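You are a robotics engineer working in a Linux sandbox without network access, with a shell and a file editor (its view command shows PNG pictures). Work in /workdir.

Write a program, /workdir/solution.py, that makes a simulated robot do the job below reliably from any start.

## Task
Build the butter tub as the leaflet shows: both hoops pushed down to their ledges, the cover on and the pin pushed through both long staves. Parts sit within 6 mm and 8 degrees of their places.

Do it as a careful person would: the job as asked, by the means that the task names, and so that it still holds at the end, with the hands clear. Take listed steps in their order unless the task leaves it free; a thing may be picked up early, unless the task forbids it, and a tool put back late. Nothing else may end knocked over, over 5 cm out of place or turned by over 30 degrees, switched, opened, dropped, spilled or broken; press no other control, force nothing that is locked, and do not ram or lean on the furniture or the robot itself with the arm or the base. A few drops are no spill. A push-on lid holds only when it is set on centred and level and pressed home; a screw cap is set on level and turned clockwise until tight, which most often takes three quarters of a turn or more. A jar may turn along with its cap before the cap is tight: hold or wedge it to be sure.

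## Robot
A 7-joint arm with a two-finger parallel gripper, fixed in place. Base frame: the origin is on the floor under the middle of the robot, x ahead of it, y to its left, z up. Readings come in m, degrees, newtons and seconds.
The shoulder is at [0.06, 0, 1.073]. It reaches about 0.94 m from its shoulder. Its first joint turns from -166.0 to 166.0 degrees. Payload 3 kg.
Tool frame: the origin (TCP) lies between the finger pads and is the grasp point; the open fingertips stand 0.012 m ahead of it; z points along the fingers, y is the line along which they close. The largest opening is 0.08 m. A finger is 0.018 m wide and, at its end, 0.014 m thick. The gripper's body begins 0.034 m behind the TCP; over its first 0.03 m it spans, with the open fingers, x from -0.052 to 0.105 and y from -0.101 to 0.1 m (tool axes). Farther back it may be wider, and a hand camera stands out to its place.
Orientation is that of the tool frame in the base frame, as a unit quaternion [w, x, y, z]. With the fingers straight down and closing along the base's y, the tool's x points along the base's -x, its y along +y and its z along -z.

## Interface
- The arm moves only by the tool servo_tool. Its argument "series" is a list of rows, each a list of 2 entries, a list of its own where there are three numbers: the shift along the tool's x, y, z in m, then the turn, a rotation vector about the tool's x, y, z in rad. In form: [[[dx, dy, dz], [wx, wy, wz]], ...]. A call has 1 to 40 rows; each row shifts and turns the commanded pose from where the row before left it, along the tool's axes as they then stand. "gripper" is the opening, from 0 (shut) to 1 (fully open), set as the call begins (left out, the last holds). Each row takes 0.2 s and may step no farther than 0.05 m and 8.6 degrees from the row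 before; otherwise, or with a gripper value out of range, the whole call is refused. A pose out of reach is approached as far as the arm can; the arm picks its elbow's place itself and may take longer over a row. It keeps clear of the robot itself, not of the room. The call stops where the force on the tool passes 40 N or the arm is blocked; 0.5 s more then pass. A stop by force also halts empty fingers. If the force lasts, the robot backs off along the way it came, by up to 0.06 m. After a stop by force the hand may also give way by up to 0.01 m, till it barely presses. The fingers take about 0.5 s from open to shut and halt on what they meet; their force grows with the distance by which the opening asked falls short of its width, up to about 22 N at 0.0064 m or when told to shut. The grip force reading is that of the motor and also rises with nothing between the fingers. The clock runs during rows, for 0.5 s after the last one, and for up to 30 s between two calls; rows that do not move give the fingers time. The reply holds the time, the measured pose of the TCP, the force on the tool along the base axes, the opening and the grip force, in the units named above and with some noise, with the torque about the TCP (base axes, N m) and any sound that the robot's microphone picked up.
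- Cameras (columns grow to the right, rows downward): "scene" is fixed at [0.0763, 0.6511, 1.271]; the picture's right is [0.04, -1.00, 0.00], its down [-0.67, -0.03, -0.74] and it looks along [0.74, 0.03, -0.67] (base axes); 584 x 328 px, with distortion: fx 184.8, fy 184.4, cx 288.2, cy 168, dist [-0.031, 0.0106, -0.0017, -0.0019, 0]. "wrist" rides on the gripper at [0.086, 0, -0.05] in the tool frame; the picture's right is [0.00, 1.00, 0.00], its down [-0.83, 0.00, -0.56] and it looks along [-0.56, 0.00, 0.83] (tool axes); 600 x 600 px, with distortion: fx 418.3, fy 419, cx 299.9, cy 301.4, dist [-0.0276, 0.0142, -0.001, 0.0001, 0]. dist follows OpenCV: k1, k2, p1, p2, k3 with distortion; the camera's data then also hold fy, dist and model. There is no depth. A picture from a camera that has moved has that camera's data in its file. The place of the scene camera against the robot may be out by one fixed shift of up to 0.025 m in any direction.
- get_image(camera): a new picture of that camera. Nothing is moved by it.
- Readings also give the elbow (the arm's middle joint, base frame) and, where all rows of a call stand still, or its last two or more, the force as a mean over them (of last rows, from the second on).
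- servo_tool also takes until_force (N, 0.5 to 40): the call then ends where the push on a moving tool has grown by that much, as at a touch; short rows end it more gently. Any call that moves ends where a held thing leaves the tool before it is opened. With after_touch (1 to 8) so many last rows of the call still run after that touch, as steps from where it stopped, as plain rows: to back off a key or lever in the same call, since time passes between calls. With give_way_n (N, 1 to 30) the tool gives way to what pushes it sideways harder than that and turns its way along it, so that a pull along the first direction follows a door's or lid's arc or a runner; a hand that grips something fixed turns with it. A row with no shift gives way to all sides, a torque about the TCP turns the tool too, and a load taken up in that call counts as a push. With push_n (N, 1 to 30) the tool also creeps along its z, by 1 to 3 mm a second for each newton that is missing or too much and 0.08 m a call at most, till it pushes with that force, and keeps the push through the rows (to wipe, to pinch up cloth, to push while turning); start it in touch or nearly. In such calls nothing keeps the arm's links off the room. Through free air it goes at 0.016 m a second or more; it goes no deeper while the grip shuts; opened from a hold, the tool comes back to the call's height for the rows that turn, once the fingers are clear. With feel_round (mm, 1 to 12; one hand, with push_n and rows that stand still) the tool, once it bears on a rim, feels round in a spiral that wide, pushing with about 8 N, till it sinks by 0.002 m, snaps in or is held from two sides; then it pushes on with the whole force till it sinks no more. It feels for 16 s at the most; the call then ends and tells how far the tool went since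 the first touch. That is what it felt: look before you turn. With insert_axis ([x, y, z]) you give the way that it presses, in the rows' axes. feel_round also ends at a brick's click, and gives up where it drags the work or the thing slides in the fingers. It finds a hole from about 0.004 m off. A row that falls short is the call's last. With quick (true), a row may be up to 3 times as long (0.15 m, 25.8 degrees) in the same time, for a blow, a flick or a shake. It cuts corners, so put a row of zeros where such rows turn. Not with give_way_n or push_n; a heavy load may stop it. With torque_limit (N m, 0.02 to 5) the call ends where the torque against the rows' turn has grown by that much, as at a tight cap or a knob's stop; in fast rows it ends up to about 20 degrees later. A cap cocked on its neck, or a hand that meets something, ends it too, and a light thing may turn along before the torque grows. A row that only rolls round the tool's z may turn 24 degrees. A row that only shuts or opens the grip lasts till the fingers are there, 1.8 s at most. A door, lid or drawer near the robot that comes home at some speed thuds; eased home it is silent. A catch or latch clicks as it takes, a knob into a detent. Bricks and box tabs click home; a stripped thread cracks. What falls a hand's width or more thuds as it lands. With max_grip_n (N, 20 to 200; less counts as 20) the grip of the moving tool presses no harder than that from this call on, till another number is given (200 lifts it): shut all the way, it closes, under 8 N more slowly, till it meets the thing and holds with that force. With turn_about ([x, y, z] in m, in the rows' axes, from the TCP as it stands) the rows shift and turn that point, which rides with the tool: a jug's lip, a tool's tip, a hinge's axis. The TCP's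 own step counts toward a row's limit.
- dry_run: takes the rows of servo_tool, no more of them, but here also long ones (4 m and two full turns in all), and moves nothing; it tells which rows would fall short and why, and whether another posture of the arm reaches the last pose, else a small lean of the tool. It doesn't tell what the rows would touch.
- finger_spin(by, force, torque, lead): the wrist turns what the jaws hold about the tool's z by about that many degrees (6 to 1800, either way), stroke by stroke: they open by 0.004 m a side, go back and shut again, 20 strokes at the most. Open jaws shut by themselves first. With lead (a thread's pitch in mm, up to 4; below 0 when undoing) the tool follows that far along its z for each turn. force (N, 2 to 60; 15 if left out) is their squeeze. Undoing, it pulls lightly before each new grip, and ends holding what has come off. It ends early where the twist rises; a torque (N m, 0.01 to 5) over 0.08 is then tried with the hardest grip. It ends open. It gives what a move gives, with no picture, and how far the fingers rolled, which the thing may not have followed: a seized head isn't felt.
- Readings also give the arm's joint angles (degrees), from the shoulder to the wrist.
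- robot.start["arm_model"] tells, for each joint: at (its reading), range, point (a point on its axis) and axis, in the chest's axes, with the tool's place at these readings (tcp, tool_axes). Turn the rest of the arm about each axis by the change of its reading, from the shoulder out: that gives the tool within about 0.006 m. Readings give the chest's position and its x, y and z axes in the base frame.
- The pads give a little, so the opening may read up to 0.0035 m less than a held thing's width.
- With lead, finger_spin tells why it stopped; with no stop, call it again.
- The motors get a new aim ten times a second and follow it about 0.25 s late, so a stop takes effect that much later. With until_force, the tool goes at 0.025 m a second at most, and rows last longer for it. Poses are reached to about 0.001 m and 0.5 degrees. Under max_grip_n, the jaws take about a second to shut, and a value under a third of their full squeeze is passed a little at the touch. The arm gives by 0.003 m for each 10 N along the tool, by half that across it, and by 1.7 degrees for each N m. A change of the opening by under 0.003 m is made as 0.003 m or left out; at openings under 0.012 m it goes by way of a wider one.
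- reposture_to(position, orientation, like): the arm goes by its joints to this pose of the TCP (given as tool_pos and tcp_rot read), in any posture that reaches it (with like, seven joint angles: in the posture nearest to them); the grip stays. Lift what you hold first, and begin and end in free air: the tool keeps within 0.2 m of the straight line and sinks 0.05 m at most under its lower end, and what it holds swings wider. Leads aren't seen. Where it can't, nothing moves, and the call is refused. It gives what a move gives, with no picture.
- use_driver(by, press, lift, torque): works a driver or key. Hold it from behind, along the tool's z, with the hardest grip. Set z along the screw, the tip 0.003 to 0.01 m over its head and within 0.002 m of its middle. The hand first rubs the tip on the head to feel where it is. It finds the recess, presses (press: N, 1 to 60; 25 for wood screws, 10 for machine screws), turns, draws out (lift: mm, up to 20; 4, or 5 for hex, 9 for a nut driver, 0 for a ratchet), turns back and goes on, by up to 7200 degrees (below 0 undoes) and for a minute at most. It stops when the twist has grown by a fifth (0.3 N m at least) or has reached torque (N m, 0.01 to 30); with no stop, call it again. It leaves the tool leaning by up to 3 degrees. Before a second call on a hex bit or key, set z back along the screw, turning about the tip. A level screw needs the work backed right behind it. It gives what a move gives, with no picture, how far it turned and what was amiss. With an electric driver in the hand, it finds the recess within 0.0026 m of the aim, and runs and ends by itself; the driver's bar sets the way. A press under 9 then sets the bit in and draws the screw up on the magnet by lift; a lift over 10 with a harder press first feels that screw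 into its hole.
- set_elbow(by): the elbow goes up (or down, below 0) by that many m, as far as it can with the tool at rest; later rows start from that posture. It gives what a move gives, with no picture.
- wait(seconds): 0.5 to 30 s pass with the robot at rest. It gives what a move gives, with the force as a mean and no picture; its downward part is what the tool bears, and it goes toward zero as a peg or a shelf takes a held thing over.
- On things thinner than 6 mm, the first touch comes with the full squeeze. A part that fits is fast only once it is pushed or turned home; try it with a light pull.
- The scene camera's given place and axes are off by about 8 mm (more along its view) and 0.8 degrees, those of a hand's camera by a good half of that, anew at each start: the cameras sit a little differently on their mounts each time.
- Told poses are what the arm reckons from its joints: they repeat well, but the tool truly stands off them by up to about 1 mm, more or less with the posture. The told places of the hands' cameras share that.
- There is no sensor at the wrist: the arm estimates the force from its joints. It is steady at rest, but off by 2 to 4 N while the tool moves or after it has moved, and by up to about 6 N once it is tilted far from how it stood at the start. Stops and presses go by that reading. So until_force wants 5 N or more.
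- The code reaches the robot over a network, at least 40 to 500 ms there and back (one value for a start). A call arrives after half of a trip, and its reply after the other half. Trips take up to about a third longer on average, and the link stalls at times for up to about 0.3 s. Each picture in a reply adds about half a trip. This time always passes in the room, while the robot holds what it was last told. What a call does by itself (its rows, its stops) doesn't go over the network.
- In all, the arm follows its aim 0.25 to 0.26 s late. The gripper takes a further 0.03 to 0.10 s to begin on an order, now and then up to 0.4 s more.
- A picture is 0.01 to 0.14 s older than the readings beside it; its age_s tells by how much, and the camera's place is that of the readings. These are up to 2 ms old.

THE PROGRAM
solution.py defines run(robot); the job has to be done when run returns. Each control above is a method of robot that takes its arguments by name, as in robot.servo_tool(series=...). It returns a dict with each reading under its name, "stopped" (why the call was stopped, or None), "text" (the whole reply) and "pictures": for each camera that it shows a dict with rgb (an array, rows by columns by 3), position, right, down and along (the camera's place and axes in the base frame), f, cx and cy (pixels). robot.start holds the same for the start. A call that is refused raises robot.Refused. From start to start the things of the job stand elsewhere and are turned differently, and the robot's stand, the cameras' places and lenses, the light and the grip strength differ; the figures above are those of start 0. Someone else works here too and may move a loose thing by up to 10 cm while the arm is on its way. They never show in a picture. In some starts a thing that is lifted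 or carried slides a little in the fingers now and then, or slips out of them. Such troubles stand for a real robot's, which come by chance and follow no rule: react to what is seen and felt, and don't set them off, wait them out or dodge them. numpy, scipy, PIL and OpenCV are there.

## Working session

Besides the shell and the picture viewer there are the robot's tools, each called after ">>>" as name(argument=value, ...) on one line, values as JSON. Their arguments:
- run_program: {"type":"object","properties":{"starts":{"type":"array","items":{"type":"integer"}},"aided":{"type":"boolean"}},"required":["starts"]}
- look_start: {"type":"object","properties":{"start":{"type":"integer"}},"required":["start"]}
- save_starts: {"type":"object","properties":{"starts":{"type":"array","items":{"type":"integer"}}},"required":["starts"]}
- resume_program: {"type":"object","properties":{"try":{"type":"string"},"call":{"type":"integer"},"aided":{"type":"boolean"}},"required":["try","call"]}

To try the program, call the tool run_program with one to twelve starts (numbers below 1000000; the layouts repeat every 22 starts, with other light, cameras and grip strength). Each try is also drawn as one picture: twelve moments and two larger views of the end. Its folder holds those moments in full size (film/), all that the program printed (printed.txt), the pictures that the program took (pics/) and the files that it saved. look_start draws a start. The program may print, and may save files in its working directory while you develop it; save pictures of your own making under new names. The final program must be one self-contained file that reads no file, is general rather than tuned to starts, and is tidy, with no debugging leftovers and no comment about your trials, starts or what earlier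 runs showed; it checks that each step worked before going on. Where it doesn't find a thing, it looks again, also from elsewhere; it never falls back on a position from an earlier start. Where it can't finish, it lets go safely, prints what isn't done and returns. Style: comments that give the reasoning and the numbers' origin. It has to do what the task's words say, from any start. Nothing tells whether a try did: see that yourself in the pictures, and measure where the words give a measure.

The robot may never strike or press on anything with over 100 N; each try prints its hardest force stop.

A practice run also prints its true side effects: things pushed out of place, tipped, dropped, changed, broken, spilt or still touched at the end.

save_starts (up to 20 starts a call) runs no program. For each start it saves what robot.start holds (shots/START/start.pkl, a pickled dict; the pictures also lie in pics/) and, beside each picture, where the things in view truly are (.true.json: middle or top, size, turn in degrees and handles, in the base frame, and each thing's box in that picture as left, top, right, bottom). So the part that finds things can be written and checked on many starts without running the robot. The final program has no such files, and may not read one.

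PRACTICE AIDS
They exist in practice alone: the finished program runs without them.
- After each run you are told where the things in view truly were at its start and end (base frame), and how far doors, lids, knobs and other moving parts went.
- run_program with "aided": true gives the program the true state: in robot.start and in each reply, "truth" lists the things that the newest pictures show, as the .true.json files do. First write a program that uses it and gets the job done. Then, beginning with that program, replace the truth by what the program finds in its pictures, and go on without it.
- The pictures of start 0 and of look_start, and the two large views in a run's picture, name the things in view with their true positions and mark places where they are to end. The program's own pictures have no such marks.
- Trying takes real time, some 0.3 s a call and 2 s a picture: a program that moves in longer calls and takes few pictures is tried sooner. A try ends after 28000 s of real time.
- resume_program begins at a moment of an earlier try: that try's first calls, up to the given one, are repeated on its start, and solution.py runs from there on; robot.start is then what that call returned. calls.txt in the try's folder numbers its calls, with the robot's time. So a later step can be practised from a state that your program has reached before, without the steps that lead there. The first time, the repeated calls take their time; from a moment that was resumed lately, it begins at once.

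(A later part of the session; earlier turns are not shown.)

```bash
cd /workdir/dev && cat src/50_finding.py
```

```text
# ------------------------------------------------------------------ finding the parts


def level_grid(middle, half, cell, z):
    ticks = np.arange(-half, half, cell)
    x, y = np.meshgrid(ticks + middle[0], ticks + middle[1])
    return np.dstack([x, y, np.full_like(x, z)]).astype(np.float32)


def peaks(image, count, apart_cells=9):
    """The highest local maxima as (row, column) pairs."""
    rows, columns = np.nonzero(image >= cv2.dilate(image, np.ones((apart_cells, apart_cells))))
    order = np.argsort(-image[rows, columns])[:count]
    return list(zip(rows[order], columns[order]))


def spot_tub(view):
    """The best match in one picture of the bottom's pale floor within its dark groove, at any distance."""
    ticks = np.arange(-18, 19) * 4.0
    r, a = np.hypot(ticks, ticks[:, None]), np.arctan2(ticks[:, None], ticks)
    sector = np.floor(a / (np.pi / 3)) % 6
    light = np.log(view.colour[..., 0] + 5)
    found = []
    for depth in 0.2 * 1.06 ** np.arange(23):
        ahead = view.eye + depth * view.T[:3, 2] / max(-view.T[2, 2], 0.5)
        grid = level_grid(ahead, 1.1 * depth, 4 * MM, view.eye[2] - depth)
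        flat = view.sample(view.pixels(grid), light)
        steps = []
        for k in range(6):
            floor, groove = (sector == k) & (r < 50) & (r > 30), (sector == k) & (r > 57) & (r < 65)
            steps.append(cv2.filter2D(flat, -1, floor / floor.sum() - groove / groove.sum()))
        # The weakest sector is left out: a stave may hide it.
        contrast = np.sort(steps, 0)[1:4].mean(0) * view.shows(grid)
        found += [(contrast[cell], grid[cell]) for cell in peaks(contrast, 2)]
    found.sort(key=lambda f: -f[0])
    floors = [rate(fit(Part(FLOOR, pose(rot(2, yaw), place - 26 * MM * UP)), [view], reaches=(10, 8, 5, 3, 2),
                       stiffness=LEVEL / 25), [view]) for _, place in found[:5] for yaw in (0, 12 * DEG, 24 * DEG)]
    best = max(floors, key=lambda floor: floor.gain)
    tub = fit(Part(BOTTOM, best.T), [view], reaches=(2, 2), stiffness=LEVEL / 25)
    tub.score = best.score
    return tub


def nearest_turn(T, like, period):
    """A symmetric part's pose, turned about its z by whole periods to lie nearest to another."""
    angle = heading(T[:3, :3].T @ like[:3, 0])
    return T @ pose(rot(2, np.round(angle / period) * period))


def lay(shape, top, views, middle, half, heights, yaws, count, without=NO_BOXES, cell=2.5 * MM):
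    """Likely poses of a level part: its edges at the height top are correlated with the pictures' edges."""
    on_top = (np.abs(shape.points[:, 2] - top) < MM) & (np.abs(shape.along[:, 2]) < 0.1)
    found = []
    for z in heights:
        grid = level_grid(middle, half, cell, z + top)
        field = np.zeros((2,) + grid.shape[:2], np.float32)
        looks = np.ones(grid.shape[:2], np.float32)
        for view in views:
            edges = view.broad_edges(without)
            for k in range(4):
                value, shown = view.evidence(grid, level_dir(k * np.pi / 4), edges)
                field[k % 2] += value if k < 2 else -value
            looks += shown
        field /= looks
        for yaw in yaws:
            xy = np.round(shape.points[on_top] @ rot(2, yaw).T / cell).astype(int)[:, :2]
            reach = np.abs(xy).max()
            angle = 2 * (heading(shape.along[on_top]) + yaw)
            match = 0
            for plane, wave in zip(field, (np.cos(angle), np.sin(angle))):
                kernel = np.zeros((2 * reach + 1,) * 2, np.float32)
                np.add.at(kernel, (xy[:, 1] + reach, xy[:, 0] + reach), wave)
                match = match + cv2.filter2D(plane, -1, kernel, borderType=cv2.BORDER_CONSTANT)
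            found += [(match[c], pose(rot(2, yaw), grid[c] - top * UP)) for c in peaks(match, count)]
    found.sort(key=lambda f: -f[0])
    parts = []
    for _, T in found:
        near = [p for p in parts if apart(T, p.T)[0] < 0.04]
        if len(parts) < count and len(near) < 3 and all(np.any(np.greater(apart(T, p.T), (0.012, 20 * DEG))) for p in near):
            parts.append(Part(shape, T))
    return parts


def showing(views, point, most=10):
    """The views that have the point in the picture, the nearest first."""
    return sorted((v for v in views if v.shows(point)), key=lambda v: norm(v.eye - point))[:most]


def space_lines(views, floor, ceiling):
    """Straight edges in space (n, 2, 3): segments paired across two views and borne out by the others."""
    f = np.linspace(0.08, 0.92, 7)[:, None]
    rays = [view.rays(view.segments) for view in views]
    planes = [unit(np.cross(r[:, 0], r[:, 1])) for r in rays]
    lines, merits = [np.zeros((0, 2, 3))], [np.zeros(0)]
    for a, view in enumerate(views):
        others = sorted((b for b, v in enumerate(views) if norm(v.eye - view.eye) > 0.03),
                        key=lambda b: norm(views[b].eye - view.eye))[:7]
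        source, ends = [np.zeros(0, int)], [np.zeros((0, 2, 3))]
        for b in others[:5]:
            slant = rays[a] @ planes[b].T
            depth = planes[b] @ (views[b].eye - view.eye) / np.where(np.abs(slant) < 1e-9, 1e-9, slant)
            z = view.eye[2] + depth * rays[a][..., 2:]
            i, j = np.nonzero(((z > floor) & (z < ceiling) & (depth > 0.08)).all(1)
                              & (np.abs(planes[a] @ planes[b].T) < np.cos(7 * DEG)))
            P = view.eye + depth[i, :, j, None] * rays[a][i]
            start, way = views[b].segments[j, 0], views[b].segments[j, 1] - views[b].segments[j, 0]
            s = dot(views[b].pixels(P) - start[:, None], way[:, None]) / dot(way, way)[:, None]
            shared = np.minimum(s[:, 1], 1) - np.maximum(s[:, 0], 0)
            keep = shared > 0.4 * np.maximum(1, s[:, 1] - s[:, 0])
            source.append(i[keep])
            ends.append(P[keep])
        source, ends = np.concatenate(source), np.concatenate(ends)
        way = ends[:, 1:] - ends[:, :1]
        points = ends[:, :1] + f * way
        found = np.zeros(len(ends))
        looks = np.zeros(len(ends))
        for b in others:
            value, shown = views[b].evidence(points, way)
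            found += np.clip(value, 0, 1).mean(1) ** 2
            looks += shown.mean(1)
        # One of the views is the pair's own, so it proves nothing.
        merit = (found - 0.8) / np.maximum(looks - 1, min(2, len(views) - 2))
        order = np.argsort(-merit)
        best = order[np.unique(source[order], return_index=True)[1]]
        best = best[merit[best] > 0.3]
        lines.append(ends[best])
        merits.append(merit[best])
    return merged(np.concatenate(lines), np.concatenate(merits))


def merged(lines, merits):
    """Drop lines that lie along a better one; gives the rest, and how many stand behind each."""
    length = norm(lines[:, 1] - lines[:, 0], axis=1)
    left, kept, votes = np.ones(len(lines), bool), [], []
    for k in np.argsort(-merits * np.sqrt(length)):
        if left[k]:
            offset = lines - lines[k].mean(0)
            s = offset @ unit(lines[k, 1] - lines[k, 0])
            same = left & ((dot(offset, offset) - s * s < (2.5 * MM) ** 2) & (np.abs(s) < length[k] / 2 + 0.012)).all(1)
            left &= ~same
            kept.append(k)
            votes.append(same.sum())
    return lines[kept], np.array(votes, int)


def rough_scores(shape, poses, fields):
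    """A quick score for many poses: the mean evidence at a few of the edge points that face the cameras."""
    i = shape.sparse
    normals, offsets = shape.normals[i], dot(shape.normals[i], shape.points[i, None])
    out = []
    for T in np.array_split(poses.astype(np.float32), len(poses) // 1500 + 1):
        turn = np.swapaxes(T[:, :3, :3], 1, 2)
        points, along = np.float32(shape.points[i]) @ turn + T[:, None, :3, 3], np.float32(shape.along[i]) @ turn
        found = total = 0
        for view, field in fields:
            eye = dot(turn, (view.eye - T[:, :3, 3])[:, None])
            facing = (eye @ normals[:, 0].T > offsets[:, 0]) | (eye @ normals[:, 1].T > offsets[:, 1])
            value, shown = view.evidence(points, along, field)
            found += np.minimum(value, 1) * facing
            total += facing * (0.25 + 0.75 * shown)
        # A guess that merely runs along one strong line must not pass for a part: its weakest region counts double.
        shares = found @ shape.regions / (total @ shape.regions + 1)
        out.append(0.6 * shares.mean(1) + 0.4 * shares.min(1))
    return np.concatenate(out)


def poses_along(shape, line, floor):
    """Poses that lay one of the shape's straight edges along a line in space, in all turns about it."""
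    length = norm(line[1] - line[0])
    along = unit(line[1] - line[0])
    frame = pose(axes(along, UP if abs(along[2]) < 0.9 else (1, 0, 0)), line.mean(0))
    poses = [np.zeros((0, 4, 4))]
    for start, end, turns in shape.anchors:
        spare = norm(end - start) - length
        if -8 * MM < spare < max(1.2 * length, 0.015):
            rolls = frame @ pose(rot(2, np.arange(turns) * 2 * np.pi / turns))
            for sign in (1, -1):
                for slide in (0,) if spare < 7 * MM else (-spare / 2, spare / 2):
                    own = pose(axes(sign * (end - start), (1, 0.01, 0)), (start + end) / 2 + slide * unit(end - start))
                    poses.append(rolls @ inv(own))
    poses = np.concatenate(poses)
    low = apply(poses, shape.points[shape.sparse])[..., 2].min(1) - floor
    return poses[(low > -7 * MM) & (low < 0.05)]


def climb(shape, poses, merit, sizes=(2.5, 2.5, 1.5, 1.5, 1)):
    """Improve rough poses by small steps (sizes, in mm) along and about each of their own axes."""
    scores = merit(poses)
    for size in sizes:
        steps = np.concatenate([np.eye(6), -np.eye(6)]) * size * MM * [1, 1, 1, 18, 18, 50]
        moves = np.array([nudged(np.eye(4), shape.middle, step) for step in steps])
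        trial = merit((poses[:, None] @ moves).reshape(-1, 4, 4)).reshape(-1, 12)
        # Try all the helpful steps at once as well.
        ahead, back = trial[:, :6], trial[:, 6:]
        helps = np.sign(ahead - back) * (np.maximum(ahead, back) > scores[:, None])
        R = from_rotvec(helps @ steps[:6, 3:])
        joint = poses @ pose(R, shape.middle - R @ shape.middle + helps @ steps[:6, :3])
        options = np.concatenate([poses[:, None] @ moves, joint[:, None], poses[:, None]], 1)
        trial = np.c_[trial, merit(joint), scores]
        poses, scores = options[np.arange(len(poses)), trial.argmax(1)], trial.max(1)
    return poses, scores


def upright_edges(fields, grid, count=25):
    """Places on a level grid above which the pictures show an upright edge.

    A standing stave is seen end on from above, so its sides seldom give long segments.
    """
    found = looks = 0
    for height in np.linspace(0.03, 0.12, 6):
        for view, field in fields.items():
            value, shown = view.evidence(grid + np.float32(height * UP), UP, field)
            found, looks = found + np.minimum(value, 1), looks + shown
    return [grid[cell] for cell in peaks(np.float32(found / (looks + 12)), count, 7)]


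def poses_standing(shape, foot, heights):
    """Poses of a stave that stands with one of its sides at this place."""
    turns = pose(rot(2, np.arange(36) * 10 * DEG))
    return np.concatenate([pose(p=(*foot[:2], z)) @ turns @ pose(p=(-4 * MM, side * 0.019, 0))
                           for z in heights for side in (-1, 1)])


def rough_guesses(shape, seeds, fields):
    """Parts with rough scores, from the best few poses of each seed (an array of poses)."""
    groups = {}
    for poses in filter(len, seeds):
        near = showing(fields, apply(poses, shape.middle[None])[:, 0].mean(0), 7)
        if len(near) > 1:
            scores = rough_scores(shape, poses, [(view, fields[view]) for view in near[:5]])
            groups.setdefault(frozenset(near), []).append(poses[np.argsort(-scores)[:4]])
    guesses = []
    for near, poses in groups.items():
        merit = partial(rough_scores, shape, fields=[(view, fields[view]) for view in near])
        guesses += [Part(shape, T, score) for T, score in zip(*climb(shape, np.concatenate(poses), merit))]
    return guesses


HALF_TURNS = (np.eye(3), rot(0, np.pi), rot(2, np.pi), rot(1, np.pi))


def turned_staves(shape, middle):
    """The four ways in which a stave may fill the same slab; middle is the pose of the slab's middle."""
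    return [Part(shape, middle @ pose(R) @ pose(p=(-4.5 * MM, 0, -shape.height / 2))) for R in HALF_TURNS]


def slab(stave):
    return stave.T @ pose(p=(4.5 * MM, 0, stave.shape.height / 2))


def best_turn(stave, views, cover):
    """Fit all four ways of lying. The best one comes back, with its lead over the next as a share."""
    rivals = [rate(fit(p, views, cover, (4, 3, 2, 2)), views, cover) for p in turned_staves(stave.shape, slab(stave))]
    rivals.sort(key=lambda p: -p.gain)
    rivals[0].lead = (rivals[0].gain - rivals[1].gain) / max(rivals[0].gain, 100)
    return rivals[0]


def clash(part, others, depth=2.5 * MM):
    """Whether the part would reach into one of the others."""
    fixed = solid(others)
    return len(fixed) > 0 and gaps(placed(part.T, part.shape.core), fixed).min() < -depth


def find_board(tub, views):
    """The board lies under the tub, square with one of the floor's ten flats, unless the tub was moved."""
    turns = np.arange(10) * 36 * DEG
    for guess in (lambda: [Part(BOARD, tub.T @ pose(rot(2, turn))) for turn in turns],
                  lambda: lay(BOARD, RACK_HEIGHT * MM, views, tub.middle, 0.5, [tub.T[2, 3]], np.arange(180) * 2 * DEG, 12)):
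        boards = [rate(fit(board, views, reaches=(5, 4, 3, 2, 2), stiffness=LEVEL), views) for board in guess()]
        board = max(boards, key=lambda b: b.gain)
        if board.score > 0.35:
            return board
    return None


def slid_poses(part, views, reach, turn, count=8):
    """Likely poses of a part that may have been slid and turned by up to so much."""
    shifts = level_grid((0, 0), reach, reach / 40, 0)
    fields = [(view, view.broad_edges(), seen(part, view)[::4]) for view in views]
    found = []
    for T in part.T @ pose(rot(2, np.linspace(-turn, turn, 17))):
        merit = sum(view.evidence(shifts[:, :, None] + np.float32(apply(T, part.shape.points[i])),
                                  part.shape.along[i] @ T[:3, :3].T, field)[0].sum(2) for view, field, i in fields)
        found += [(merit[cell], shifted(T, shifts[cell])) for cell in peaks(np.float32(merit), 2)]
    return [T for _, T in sorted(found, key=lambda f: -f[0])[:count]]


def unexplained(lines, parts, within=3 * MM):
    """Which lines do not run along or within one of the parts."""
    if not len(lines) or not parts:
        return np.ones(len(lines), bool)
    points = lines[:, :1] + np.linspace(0.1, 0.9, 5)[:, None] * (lines[:, 1:] - lines[:, :1])
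    return (point_gaps(points.reshape(-1, 3), boxes_of(parts)).min(1).reshape(-1, 5) > within).mean(1) > 0.3


def find_staves(lines, views, known, floor, grid, wanted):
    """Up to so many staves that the known parts leave unexplained; those found first may hide the later ones."""
    staves = []
    lines = lines[(norm(lines[:, 1] - lines[:, 0], axis=1) > 0.022) & (lines[..., 2].max(1) > floor + 3 * MM)]
    tried = []
    for attempt in range(4):
        lines = lines[unexplained(lines, known + staves, 2.5 * MM)]
        taken = grown(boxes_of(small(known + staves)), 1.5 * MM)
        fields = {view: view.broad_edges(taken) for view in views}
        feet = upright_edges(fields, grid) if attempt else []
        guesses = []
        for shape in (SHORT, LONG):
            seeds = [poses_along(shape, line, floor) for line in lines]
            seeds += [poses_standing(shape, foot, (floor, floor + BOARD_THICKNESS)) for foot in feet]
            guesses += rough_guesses(shape, seeds, fields)
        count, misses = len(staves), 0
        for guess in sorted(guesses, key=lambda g: -g.score):
            if guess.score < 0.15 or misses >= (25 if attempt else 3) or len(staves) >= wanted:
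                break
            if clash(guess, known + staves) or any(same_slab(guess, p, 6 * MM, 15 * DEG) for p in tried):
                continue
            start, stave = Part(guess.shape, guess.T), settle(guess, views, known + staves)
            if stave:
                staves.append(stave)
            else:
                misses += 1
                tried += [start] * (attempt > 0)
        if len(staves) >= wanted or (attempt and len(staves) == count):
            break
    return staves


def busy_share(stave, views, cover):
    """The share of the stave's broad faces on which the views show edges; a true stave's faces are plain."""
    y, z = np.meshgrid((-9, -3, 3, 9), [h for h in np.r_[14:46:6, 63:90:6, 106:146:6] if h * MM < stave.shape.height - 0.01])
    busy = []
    for view in views:
        facing = unit(apply(inv(stave.T), view.eye) - stave.shape.middle)[0]
        if abs(facing) > 0.55:
            x = (facing > 0) * np.where(z < 53, 14, np.where(z < 96, 11, 8))
            points = apply(stave.T, np.c_[x.ravel(), y.ravel(), z.ravel()] * MM)
            u = view.pixels(points[view.shows(points) & ~hidden(view.eye, points, cover)])
            busy += list(view.lookup(view.gradient[0], u) > 3.5 * view.grain)
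    return np.mean(busy) if len(busy) >= 20 else 0.0


def find_leaflet(lines, board):
    """The leaflet's stand as a part with one box: its page is the sloping plane that holds the most line length."""
    floor = board.T[2, 3] - BOARD_THICKNESS
    lines = lines[(apply(inv(board.T), lines.mean(1))[:, 1] > 0.12) & (lines[..., 2].mean(1) > floor + 0.015)]
    length = norm(lines[:, 1] - lines[:, 0], axis=1)
    best, most = None, 0.5
    for yaw in np.arange(-40, 41, 1.0) * DEG:
        for slope in np.arange(14, 47, 2.0) * DEG:
            R = board.T[:3, :3] @ rot(2, yaw) @ rot(0, -slope)
            depth = lines @ R[:, 1]
            on = np.abs(depth[:, 0] - depth[:, 1]) < 4 * MM
            near = np.abs(depth[on, 0] - depth[on, :1]) < 3 * MM
            if on.any() and (near @ length[on]).max() > most:
                most = (near @ length[on]).max()
                best = R, lines[on][near[(near @ length[on]).argmax()]].reshape(-1, 3) @ R
    if best is None:
        return None
    R, on = best
    # An A3 page, 420 by 297 mm: what has not been seen of its width may lie on either side.
    left, right = on[:, 0].min() / MM, on[:, 0].max() / MM
    depth = np.median(on[:, 1])
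    foot = (floor - R[2, 1] * depth) / R[2, 2] / MM
    page = box((min(left, right - 420) - 8, max(right, left + 420) + 8), (depth / MM - 5, depth / MM + 150), (foot - 20, foot + 310))
    return Part(Shape("leaflet", [outline(rectangle((0, 10), (0, 10)), 0)], [page], [page]), pose(R))


def settle(guess, views, others):
    """The stave that a guess comes to, of whichever kind and way of lying fits best; None if the fit is poor."""
    near = showing(views, guess.middle, 7)
    if len(near) < 2:
        return None
    cover = near_boxes(guess, near, solid(others))
    if rate(fit(guess, near, cover, (4, 3, 2)), near, cover).score < 0.35:
        return None
    stave = best_turn(guess, near, cover)
    # The other kind shares one end with it.
    kind = LONG if stave.shape is SHORT else SHORT
    for end in (0, stave.shape.height - kind.height):
        other = rate(fit(Part(kind, stave.T @ pose(p=(0, 0, end))), near, cover, (3, 2)), near, cover)
        if other.gain > 0.6 * stave.gain:
            stave = max(stave, best_turn(other, near, cover), key=lambda p: p.gain)
    sure = stave.score > 0.48 and stave.lead > 0.1 and busy_share(stave, near, cover) < 0.25
    return stave if sure and not clash(stave, others, 1.5 * MM) else None


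def same_slab(a, b, distance, angle):
    A, B = slab(a), slab(b)
    return (a.shape is b.shape and norm(A[:3, 3] - B[:3, 3]) < distance
            and np.abs(dot(A[:3, :3].T, B[:3, :3].T)).min() > np.cos(angle))


def solid(parts):
    """The boxes within the parts: what lies behind them is hidden for certain."""
    return np.concatenate([NO_BOXES] + [placed(p.T, p.shape.core) for p in parts])


def small(parts):
    """The parts whose images may be blanked out in a search: all but the board and the leaflet, which lie behind others."""
    return [p for p in parts if p.shape.size < 0.15]


def best_of(guesses, views, others, reaches=(7, 5, 3, 2, 2)):
    """Fit the guesses; the best one that is well borne out and takes no other part's room, or None."""
    found = []
    for guess in guesses:
        near = showing(views, guess.middle, 6)
        if len(near) > 1 and not clash(guess, others, 6 * MM):
            cover = near_boxes(guess, near, solid(others))
            if rate(fit(guess, near, cover, reaches), near, cover).score > 0.4 and not clash(guess, others):
                found.append(guess)
    return max(found, key=lambda p: p.score, default=None)


def find_flat(shape, views, others, middle, half, floor):
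    """A hoop or the cover, lying on the table, on the board, or across the board's edge."""
    yaws = np.arange(18) * 10 * DEG if shape is COVER else [0]
    taken = grown(boxes_of(small(others)), 1.5 * MM)
    guesses = lay(shape, 17 * MM, views, middle, half, floor + np.array([1, 10, 18]) * MM, yaws, 9, taken)
    found = best_of([Part(shape, guess.T) for guess in guesses], views, others)
    # Across the board's edge, or tipped onto its rim, the part leans by up to 12 degrees. One rim may
    # also be taken for the other, so the likeliest places are tried at more heights and leans.
    tips = [nudged(np.eye(4), shape.middle, np.r_[0, 0, 0, 9 * DEG * level_dir(k * np.pi / 3)]) for k in range(6)]
    for guess in ([found] if found else []) + guesses[:4]:
        if found and found.score > 0.6:
            break
        level = pose(axes(UP, guess.T[:3, 0]), np.r_[guess.middle[:2], floor + BOARD_THICKNESS])
        trials = [shifted(level, z * MM * UP) for z in (-10, -4, 0, 6)] + [shifted(level, -2 * MM * UP) @ tip for tip in tips]
        found = max(filter(None, [found, best_of([Part(shape, T) for T in trials], views, others)]),
                    key=lambda p: p.score, default=None)
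    return found


def dull_rods(views, middle, half, z, without, cell=2.5 * MM):
    """Poses of a level pin at this height along the dullest narrow strips, with the head at either end."""
    grid = level_grid(middle, half, cell, z)
    found = looks = 0
    for view in views:
        pixels = view.pixels(grid)
        shown = view.lookup(view.uncovered(view.free.copy(), without), pixels) * np.float32(norm(view.eye - grid, axis=2) ** -3)
        found, looks = found + view.sample(pixels, view.dullness) * shown, looks + shown
    flat = np.where(looks > 0, found / np.maximum(looks, 1e-6), np.nan).astype(np.float32)
    best, yaws = np.zeros(flat.shape, np.float32), np.zeros(flat.shape)
    for yaw in np.arange(60) * 3 * DEG:
        step = np.round(level_dir(yaw + np.pi / 2)[1::-1] * 0.012 / cell).astype(int)
        ridge = np.minimum(flat - np.roll(flat, step, (0, 1)), flat - np.roll(flat, -step, (0, 1)))
        xy = np.round(np.linspace(-0.08, 0.08, 64)[:, None] * level_dir(yaw)[:2] / cell).astype(int)
        kernel = np.zeros((2 * np.abs(xy).max() + 1,) * 2, np.float32)
        np.add.at(kernel, tuple((xy[:, ::-1] + np.abs(xy).max()).T), 1)
        match = cv2.filter2D(np.tanh(np.nan_to_num(ridge) / 0.5), -1, kernel, borderType=cv2.BORDER_CONSTANT)
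        best, yaws = np.maximum(best, match), np.where(match > best, yaw, yaws)
    return [pose(axes(side * level_dir(yaws[cell]), -UP), grid[cell]) @ pose(p=-PIN.middle)
            for cell in peaks(best, 8, 21) for side in (-1, 1)]


def settle_pin(T, views, cover):
    """The pin that a guess comes to; the guess is also tried slid along its length and tipped."""
    merit = partial(pin_scores, views=views, cover=cover)
    poses = pose(axes(T[:3, 2], (1e-3, 0, -1)), T[:3, 3]) @ np.array([
        nudged(np.eye(4), PIN.middle, np.array([0, 0, slide * MM, 0, tip * DEG, 0]))
        for slide in range(-36, 37, 4) for tip in (0, -7, 7, -16, 16)])
    poses, scores = climb(PIN, poses[np.argsort(-merit(poses))[:2]], merit, (3, 3, 2, 2, 1, 1))
    return rate(fit(Part(PIN, poses[scores.argmax()]), views, cover, (3, 2, 2)), views, cover)


def find_pins(views, others, middle, half, floor):
    """What may be the pin, on the table, on the board, on its rests or leaning on something; the likeliest first."""
    pins = []
    for z in (7, 17, 27, 40):
        for T in dull_rods(views, middle, half, floor + z * MM, boxes_of(small(others))):
            guess = Part(PIN, T)
            near = showing(views, guess.middle, 6)
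            if len(near) > 1:
                pins.append(settle_pin(T, near, near_boxes(guess, near, solid(others))))
    return sorted((p for p in pins if p.score > 0.36 and p.middle[2] > floor and not clash(p, others)), key=lambda p: -p.score)
```

```bash
cd /workdir/dev && cat src/60_motion.py; cat src/90_job.py; cat devkit.py
```

```text
# ------------------------------------------------------------------ moving the arm


class Trouble(Exception):
    """A step did not go as planned; the caller looks again and tries anew."""


class Arm:
    """The robot's controls in terms of true poses in the base frame."""

    def __init__(self, robot):
        self.robot = robot
        self.calibration = Calibration()
        self.aim = self.error = np.eye(4)
        self.note(robot.start)

    def note(self, reply):
        w, x, y, z = reply["tcp_rot"]
        self.q = np.array(reply["joint angles"]) * DEG
        commanded, self.error = inv(self.error) @ self.aim, self.calibration.arm_error(self.q)
        self.aim = self.error @ commanded
        self.T = self.error @ pose(Rotation.from_quat([x, y, z, w]).as_matrix(), reply["tool_pos"])
        self.opening = reply["finger_gap"]
        self.force = np.array(reply.get("mean force", reply["force"]))
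        self.stopped = reply["stopped"]
        # Rows count from the commanded pose, which the tool follows to within 1 mm and 0.5 degrees.
        if self.stopped or np.any(np.greater(apart(self.aim, self.T), (1.6 * MM, 0.8 * DEG))):
            self.aim = self.T

    def call(self, control, aim, **arguments):
        try:
            reply = getattr(self.robot, control)(**arguments)
        except self.robot.Refused as refusal:
            raise Trouble(f"{control} was refused: {refusal}") from refusal
        self.aim = aim
        self.note(reply)

    def servo(self, *goals, step=0.04, turn=8 * DEG, rest=0, **options):
        """Straight ways from goal to goal, in rows of 0.2 s, and so many rows at rest after them."""
        way = [self.aim]
        for goal in goals:
            way += list(between(way[-1], goal, step, turn))
        way = np.array(way + way[-1:] * rest)
        moves = inv(way[:-1]) @ way[1:]
        rows = np.stack([moves[:, :3, 3], to_rotvec(moves[:, :3, :3])], 1).round(7).tolist()
        for first in range(0, len(rows), 40):
            self.call("servo_tool", way[min(first + 40, len(rows))], series=rows[first:first + 40], **options)
            if self.stopped:
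                break

    def grip(self, opening, **options):
        self.servo(rest=1, gripper=float(np.clip(opening / FULL_OPENING, 0, 1)), **options)

    def swing(self, q):
        """Go by the joints. Pieces of 80 degrees at most keep the tool on the way that was checked; refused ones are halved."""
        longest = 80 * DEG
        while True:
            pieces = np.ceil(np.abs((q - self.q) * [1, 1, 1, 1, 1, 1, 0.5]).max() / longest + 1e-9)
            via = self.q + (q - self.q) / pieces
            T = tool_pose(via)
            x, y, z, w = Rotation.from_matrix(T[:3, :3]).as_quat().tolist()
            try:
                self.call("reposture_to", self.error @ T, position=T[:3, 3].tolist(), orientation=[w, x, y, z],
                          like=(via / DEG).tolist())
            except Trouble:
                if longest < 15 * DEG:
                    raise
                longest /= 2
                continue
            if self.stopped or np.abs(self.q - via).max() > 0.5 * longest:
                raise Trouble(f"the arm did not swing as asked: {self.stopped}")
            if pieces == 1:
                return

    def feel(self, *goals, force=7, step=0.005):
        """Go gently till a touch; gives how far short of the last goal the tool has stopped."""
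        self.servo(*goals, step=step, until_force=force)
        return apart(self.T, goals[-1])[0]

    def picture(self, with_fingers=False):
        # A picture may be 0.14 s older than its readings, so the hand has to be at rest.
        self.servo(rest=1)
        return View(self.robot.get_image(camera="wrist")["pictures"]["wrist"], self.calibration, self.q,
                    None if with_fingers else self.opening)


def room_on_way(q, tool, obstacles, far=0.03):
    """The least gap of the tool's boxes and the wrist's links over a run of postures."""
    boxes = np.concatenate([placed(tool_pose(q), tool), link_boxes(q)], -3)
    return gaps(boxes, obstacles, far).min() if clears_pole(q).all() else -far


def joint_line(a, b):
    n = int(np.ceil(np.abs(b - a).max() / (4 * DEG))) + 2
    return np.linspace(a, b, n)


def straight_way(q, goal, tool, obstacles, margin):
    """The postures of a straight servo move if it keeps the margin, or half the gap at its ends; else None."""
    way = follow(q, between(tool_pose(q), goal, 0.02, 8 * DEG))
    if way is None:
        return None
    ends = room_on_way(np.array([q, way[-1]]), tool, obstacles, 0.04)
    return way if room_on_way(way, tool, obstacles) >= min(margin, ends / 2, ends - 0.5 * MM) else None


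def ways_up(q, tool, obstacles):
    """Postures that a straight move up from q reaches, lowest first; far out it also draws the hand in."""
    T = tool_pose(q)
    inward = unit((SHOULDER - T[:3, 3]) * [1, 1, 0])
    found = [q]
    for rise in (0.05, 0.1, 0.16, 0.22, 0.3):
        for pull in (0, 0.35, 0.8, -0.4):
            way = straight_way(q, shifted(T, rise * (UP + pull * inward)), tool, obstacles, 0.01)
            if way is not None:
                found.append(way[-1])
                break
    return found


def route(start, goal, tool, obstacles):
    """A clear way between two postures: [] for a straight move, else the postures between which to swing."""
    way = straight_way(start, tool_pose(goal), tool, obstacles, 0.02)
    if way is not None and np.abs(way[-1] - goal)[3:].max() < 8 * DEG:
        return []
    ups, downs = ways_up(start, tool, obstacles), ways_up(goal, tool, obstacles)
    pairs = sorted(((i, j) for i in range(len(ups)) for j in range(len(downs))), key=sum)
    # The way may lead through a posture with the hand high, level and drawn in.
    high = np.array([(start[0] + goal[0]) / 2, -10 * DEG, 0, 95 * DEG, 0, 95 * DEG, (start[6] + goal[6]) / 2])
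    routes = [[ups[i], downs[j]] for i, j in pairs] + [[ups[i], high, downs[j]] for i, j in pairs[::-1][:4]]
    rooms = []
    for stops in routes:
        rooms.append(min(room_on_way(joint_line(a, b), tool, obstacles, 0.05) for a, b in zip(stops, stops[1:])))
        if rooms[-1] > 0.035:
            return stops
    return routes[np.argmax(rooms)] if max(rooms) > 0.015 else None


def travel(arm, q, goal, tool, obstacles):
    """Bring the tool to the goal pose in about the posture q."""
    stops = route(arm.q, q, tool, obstacles)
    if stops is None:
        raise Trouble("no clear way for the arm")
    if stops:
        if np.abs(stops[0] - arm.q).max() > 1e-6:
            arm.servo(tool_pose(stops[0]))
        for stop in stops[1:]:
            if not arm.stopped:
                arm.swing(stop)
    if not arm.stopped and np.any(np.greater(apart(arm.T, goal), (1.5 * MM, 1 * DEG))):
        arm.servo(goal)
    if arm.stopped or apart(arm.T, goal)[0] > 6 * MM:
        raise Trouble(f"the arm did not get there: {arm.stopped}")


def viewpoints(arm, eye, target, tool, obstacles, rolls=None):
    """Postures that put the camera at the eye, looking at the target, the nearest first."""
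    look = unit(target - eye)
    base = axes(look, np.cross(eye - SHOULDER, UP))
    found = []
    for roll in np.arange(-180, 180, 20) * DEG if rolls is None else rolls:
        T = pose(base @ rot(2, roll), eye) @ inv(CAMERA)
        q = postures(T)
        if len(q):
            cost = posture_cost(q) + 0.5 * np.abs((q - arm.q) * [1, 1, 1, 1, 1, 1, 0.6]).max(1)
            found.append((cost.min(), q[cost.argmin()], T))
    found.sort(key=lambda f: f[0])
    return (f for f in found if room_on_way(f[1], tool, obstacles) > 0.02)


def look(arm, eye, target, obstacles, rolls=None):
    """Take a picture from about this eye: nearer the robot or higher where it has to be. None if there is no way."""
    tool = hand_boxes(arm.opening)
    inward = unit((SHOULDER - eye) * [1, 1, 0])
    for pull, rise in ((0, 0), (0, 0.04), (0.05, 0), (0.05, 0.06), (0.1, 0), (0.1, 0.1), (0.16, 0.03), (0.24, 0.03)):
        for _, (_, q, T) in zip(range(2), viewpoints(arm, eye + pull * inward + rise * UP, target, tool, obstacles, rolls)):
            try:
                travel(arm, q, T, tool, obstacles)
            except Trouble:
                continue
            return arm.picture()
    return None


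# ------------------------------------------------------------------ the job


class Job:
    def __init__(self, robot):
        self.arm = Arm(robot)
        self.scene = Scene(self.arm)
        self.hand = Hand(self.scene)

    def make(self, move, goals):
        """Make a planned move from what a close look shows. Gives the place that the part went to, if it was carried."""
        scene, hand, part = self.scene, self.hand, move.part
        views = scene.check(part)
        if move.plan is None:
            hand.slide(move, views)
            scene.check(part)
            return None
        place = move.plan[1].place
        places = [goal for goal in goals if goal.name == place.name] or [place]
        move = carry(scene, part, places)
        if not move:
            raise Trouble(f"seen closely, the {part.shape.name} cannot be taken as planned")
        hand.take(part, move.plan[0], views)
        return hand.put(places)

    def at_a_loss(self, shape):
        """With no move to make, look closely at the parts of this kind, for they may be false finds, and then everywhere."""
        for part in [p for p in self.scene.loose if p.shape is shape]:
            part.failed, part.slides = part.failed[-1:], part.slides[-1:]
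            self.scene.check(part)
        self.scene.look_everywhere()
        raise Trouble(f"no {shape.name} can be taken")

    def recover(self):
        """After a trouble, what the hand holds is put somewhere safe, and the tub is looked at anew."""
        scene, hand = self.scene, self.hand
        if not hand.part:
            return
        for choose in (stations, lying_places):
            if hand.part:
                places = choose(scene, hand.part)
                for place in places:
                    place.cost += 10 * norm(place.T[:3, 3] - hand.part.middle)
                with reported():
                    hand.put(places)
        if hand.part:
            hand.put_anyhow()
        self.check_tub()

    def check_tub(self):
        """Look whether the staves stand in their places; in doubt, look again from all sides."""
        scene = self.scene
        scene.sort_out()
        views = scene.look_into_tub()
        doubtful = scene.review_tub(views, 0.3) and LIGHT_HOOP not in scene.built
        if doubtful or not all(scene.update(scene.built[shape], views) for shape in (COVER, PIN) if shape in scene.built):
            scene.look_round(scene.tub.middle)
        scene.sort_out()

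    def straighten_staves(self):
        """A stave that leans inward by over 2.5 degrees is in its neighbour's way, so it is set upright."""
        scene = self.scene
        for k, stave in scene.built.items():
            place = groove_place(scene, k, 0.7)
            if apply(inv(place.T) @ stave.T, stave.shape.height * UP)[0] < -0.045 * stave.shape.height:
                self.hand.straighten(stave, place)

    def next_stave(self):
        """One move toward the next stave of the leaflet: the two long ones, those at the back, those in front.

        Of the short ones, those beside a long one come first, while their other side is still free.
        """
        scene = self.scene
        empty = [k for k in (0, 5, 1, 4, 2, 3, 6, 9, 7, 8) if k not in scene.built]
        shape = stave_for(empty[0])
        goals = [place for k in (empty[:1] if shape is SHORT else empty) if stave_for(k) is shape
                 for place in groove_places(scene, k)]
        move = (not scene.built and clearing_move(scene)) or next_move(scene, shape, goals)
        place = self.make(move or self.at_a_loss(shape), goals)
        if place and place.name is not None:
            self.check_tub()
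            self.straighten_staves()

    def fit_part(self, shape):
        """One move toward putting a hoop, the cover or the pin on the tub."""
        scene = self.scene
        if shape is PIN:
            scene.look_at_holes()
        goals = final_places(scene, shape)
        if self.make(next_move(scene, shape, goals) or self.at_a_loss(shape), goals) in goals:
            self.check_tub()

    def push_hoop(self, shape):
        """A hoop that is pushed on one side locks, so it is pushed from four sides in turn, till it is felt on its ledge on all."""
        scene, heights = self.scene, []
        for sides in 3 * [(234, 252, 270), (54, 72, 90), (306, 288, 270), (126, 108, 90)]:
            heights.append(self.hand.push_hoop(shape, sides))
            felt = [height for height in heights[-4:] if height is not None]
            if len(heights) >= 4 and felt and max(felt) < 2.5 * MM:
                break
        else:
            raise Trouble(f"the {shape.name} does not go down to its ledge")
        if max(felt) < -4 * MM:
            scene.forget(scene.built[shape])
            scene.look_round(scene.tub.middle)
            raise Trouble(f"the {shape.name} is not on the tub")
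        scene.pushed.add(shape)
        for k in range(10):
            scene.built[k].T = groove_place(scene, k, HOOPED_LEAN).T
        self.check_tub()

    def steps_left(self):
        """What the leaflet still asks for, in its order: the words for each step and the way to get on with it."""
        scene = self.scene
        steps = [("finding the parts", scene.survey, self.scene.surveyed),
                 ("the staves", self.next_stave, all(k in scene.built for k in range(10)))]
        for shape in HOOPS + (COVER, PIN):
            steps.append((f"putting the {shape.name} on", partial(self.fit_part, shape), shape in scene.built))
            if shape in HOOPS:
                steps.append((f"pushing the {shape.name} down", partial(self.push_hoop, shape), shape in scene.pushed))
        return [(words, step) for words, step, done in steps if not done]

    def build(self):
        """The job takes some 30 moves. It is given up after 200, or after 25 without progress."""
        best, idle = np.inf, 0
        for _ in range(200):
            left = self.steps_left()
            still = len(left) - len(self.scene.built)
            best, idle = min(best, still), (idle + 1) * (still >= best)
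            if not left or idle > 25:
                break
            with reported():
                left[0][1]()
            with reported():
                self.recover()


@contextmanager
def reported():
    """Whatever goes wrong in a step is told, and the job goes on from a new look."""
    try:
        yield
    except Exception as trouble:
        print(f"{type(trouble).__name__}: {trouble}.")


def run(robot):
    job = Job(robot)
    job.build()
    with reported():
        job.hand.withdraw()
    left = [words for words, _ in job.steps_left()]
    print(f"Not done: {', '.join(left)}." if left else "The tub is built.")
# ---- development only
import io, os, pickle, time, json
np.set_printoptions(precision=4, suppress=True, linewidth=170)
SH = {s.name: s for s in (SHORT, LONG, LIGHT_HOOP, DARK_HOOP, COVER, PIN, BOTTOM, BOARD)}


Mount = Calibration


class Counted:
    def __init__(self, robot, n=0):
        self.r, self.n, self.start, self.Refused, self.last, self.truth = robot, n, robot.start, robot.Refused, robot.start, {}

    def __getattr__(self, name):
        f = getattr(self.r, name)

        def g(**kw):
            out = f(**kw)
            self.n += 1
            if name == 'get_image': open('q.txt', 'a').write(json.dumps([self.n, self.last['joint angles'], self.last['finger_gap']]) + '\n')
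            self.last = out if 'clock' in out else self.last
            return out
        return g


class Saver(pickle.Pickler):
    def persistent_id(self, o):
        if isinstance(o, Shape) and o.name in SH: return ('shape', o.name)
        if isinstance(o, Counted): return ('robot', '')
        if isinstance(o, View): return ('view', '')
        if isinstance(o, type) and o.__name__ in globals() and globals()[o.__name__] is o and o.__module__ == Shape.__module__: return ('class', o.__name__)


def checkpoint(obj, robot, name=''):
    with open(f'cp_{robot.n}.pkl', 'wb') as f:
        Saver(f, 2).dump(obj)
    print('checkpoint', robot.n, name, 't=%.0f' % robot.last['clock'], 'cpu=%.0f' % time.process_time())


def restore(path, robot):
    class Loader(pickle.Unpickler):
        def persistent_load(self, k):
            return {'shape': lambda: SH[k[1]], 'robot': lambda: robot, 'view': lambda: None, 'class': lambda: globals()[k[1]]}[k[0]]()
    job = Loader(open(path, 'rb')).load()
    for k, v in (('phantoms', []), ('rounds', 0), ('misses', [])): job.scene.__dict__.setdefault(k, v)
    for p in job.scene.parts():
        for k, v in (('doubts', 0), ('slides', [])): p.__dict__.setdefault(k, v)
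    if 'mount' in job.arm.__dict__:
        job.arm.calibration = c = job.arm.__dict__.pop('mount'); c.mount, c.joints = c.offset, np.zeros(7); job.arm.error = np.eye(4)
    return job


def describe(scene, p):
    T = inv(scene.board.T) @ p.T
    return f"{p.shape.name} s{p.score:.2f} at {(apply(T, p.shape.middle) * 1e3).round(1)} base {p.middle.round(4)} tilt {np.degrees(np.arccos(np.clip(T[2, 2], -1, 1))):.1f} x.up {T[2, 0]:.2f}"


def err(arm, T):
    return f"err {((arm.T[:3, 3] - T[:3, 3]) * 1e3).round(2)} {(to_rotvec(arm.T[:3, :3] @ T[:3, :3].T) / DEG).round(2)} F {arm.force.round(1)} gap {arm.opening * 1e3:.1f} {arm.stopped}"


def trace(robot):
    """Log the main steps without any debugging in the program proper."""
    def t(): return '[%d t%.0f c%.0f]' % (robot.n, robot.last['clock'], time.process_time())
    def loc(scene, T, shape):
        m = apply(inv(scene.board.T) @ T, shape.middle) * 1e3
        return '(%.0f,%.0f,%.0f)' % tuple(m)
    def dT(A, B):
        D = inv(A) @ B
        return f"{(D[:3, 3] * 1e3).round(1)} {(to_rotvec(D[:3, :3]) / DEG).round(1)}"
    def wrap(cls, name, before=None, after=None):
        f = getattr(cls, name)
        def g(self, *a, **k):
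            ctx = before(self, *a, **k) if before else None
            out = f(self, *a, **k)
            if after: after(self, ctx, out, *a, **k)
            return out
        setattr(cls, name, g)
    def b_make(job, move, goals):
        pl = move.plan[1].place if move.plan else None
        print(t(), 'MOVE', move.part.shape.name, loc(job.scene, move.part.T, move.part.shape), 'up', move.part.T[2, :3].round(2), '->', 'slide' if pl is None else getattr(pl.name, 'name', pl.name), loc(job.scene, move.end, move.part.shape), 'c%.1f' % total_cost(move.plan))
    wrap(Job, 'make', b_make)
    wrap(Hand, 'take', lambda h, p, hold, v: print('  take w%.0f' % (hold.width * 1e3), 'at', (hold.grasp[:3, 3] * 1e3).round(0), 'way', hold.grasp[:3, 2].round(2), 'down %.2f' % (hold.T @ hold.grasp)[2, 2], 'shallow' * int(hold.shallow)))
    wrap(Arm, 'feel', None, lambda a, c, out, *g, **k: (a.stopped or out > 1.5e-3) and print('   feel short %.1f F' % (out * 1e3), a.force.round(1), str(a.stopped)[:50]))
    wrap(Hand, 'glance', None, lambda h, c, out, p, v: print('   glance', (apply(out, p.middle) - p.middle).round(4) * 1e3))
    wrap(Hand, 'measure', lambda h: h.grip, lambda h, c, out: print('   ' + t(), 'in hand gap %.1f' % (h.arm.opening * 1e3), bool(out), dT(c, h.grip)))
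    wrap(Scene, 'update', lambda s, p, *a: p.T, lambda s, c, out, p, v, *a: (not out or p not in s.built.values() or p.shape not in STAVES or np.any(np.greater(apart(c, p.T), (0.002, 0.025)))) and print('   update', p.shape.name, out, 's%.2f' % p.score, len(v), dT(c, p.T)))
    wrap(Scene, 'refit_tub', lambda s, *a: s.tub.T, lambda s, c, out, *a: print('   tub', out, 's%.2f' % s.tub.score, dT(c, s.tub.T)))
    wrap(Scene, 'refit_board', lambda s, *a: s.board.T, lambda s, c, out, *a: c is not s.board.T and print('   BOARD moved', dT(c, s.board.T)))
    wrap(Scene, 'recalibrate', None, lambda s, c, out, v: print('CAL', (s.arm.calibration.mount[:3, 3] * 1e3).round(1), (to_rotvec(s.arm.calibration.mount[:3, :3]) / DEG).round(2), (s.arm.calibration.joints / DEG).round(2), s.tub.T[:3, 3], 's%.2f %.2f' % (rate(s.tub, v).score, rate(s.board, v).score)))
    wrap(Scene, 'search', None, lambda s, c, out, v: print(t(), 'SEARCH', len(v), 'missing', {k.name: s.missing(k) for k in KIT if s.missing(k)}, 'strays', len(s.strays)))
    def tops(s):
        return ' '.join('%d:%.2f(%.1f,%.1f)' % (k, p.score, *(apply(inv(groove_place(s, k).T) @ p.T, p.shape.height * UP)[:2] * 1e3)) for k, p in sorted((k, p) for k, p in s.built.items() if p.shape in STAVES))
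    wrap(Scene, 'review_tub', None, lambda s, c, out, *a: print('  TUB doubt', out, tops(s)))
    wrap(Hand, 'push_hoop', None, lambda h, c, out, shape, sides: print('  ' + t(), 'PUSH', shape.name, sides[0], None if out is None else round(out * 1e3, 1)))
    wrap(Hand, 'enter', None, lambda h, c, out, *a: out or print('  ' + t(), 'ENTER FAILED'))
    saved = [0]
    def save(j, c, out):
        if saved[0] != robot.n: checkpoint(j, robot)
        saved[0] = robot.n
    wrap(Job, 'recover', None, save)
    wrap(Hand, 'straighten', lambda h, p, pl: print('  STRAIGHTEN', pl.name, dT(pl.T, p.T)))
    wrap(Arm, 'call', None, lambda a, c, out, ctl, aim, **k: a.stopped and 'changed b' not in str(a.stopped) and print('  ' + t(), 'STOP', ctl, a.force.round(1), a.stopped))
    count = [0]
    @contextmanager
    def rep():
        try: yield
        except Trouble as e:
            print(t(), 'Trouble:', e); count[0] += 1
        except Exception:
            import traceback; print(t(), 'BUG', traceback.format_exc())
    globals()['reported'] = rep
    best = [99, 0]; left = Job.steps_left
    def steps_left(job):
        out = left(job); still = len(out) - len(job.scene.built)
        if still < best[0]: best[:] = still, count[0]
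        if count[0] - best[1] > 6: print('GIVING UP (dev)'); return [(w, lambda: None) for w, _ in out]
        return out
    Job.steps_left = steps_left
    g = globals(); hp = g['held_pose']
    def held(*a):
        out = hp(*a); print('   held s%.2f' % (out.score if out else 0), end=''); return out
    g['held_pose'] = held
```

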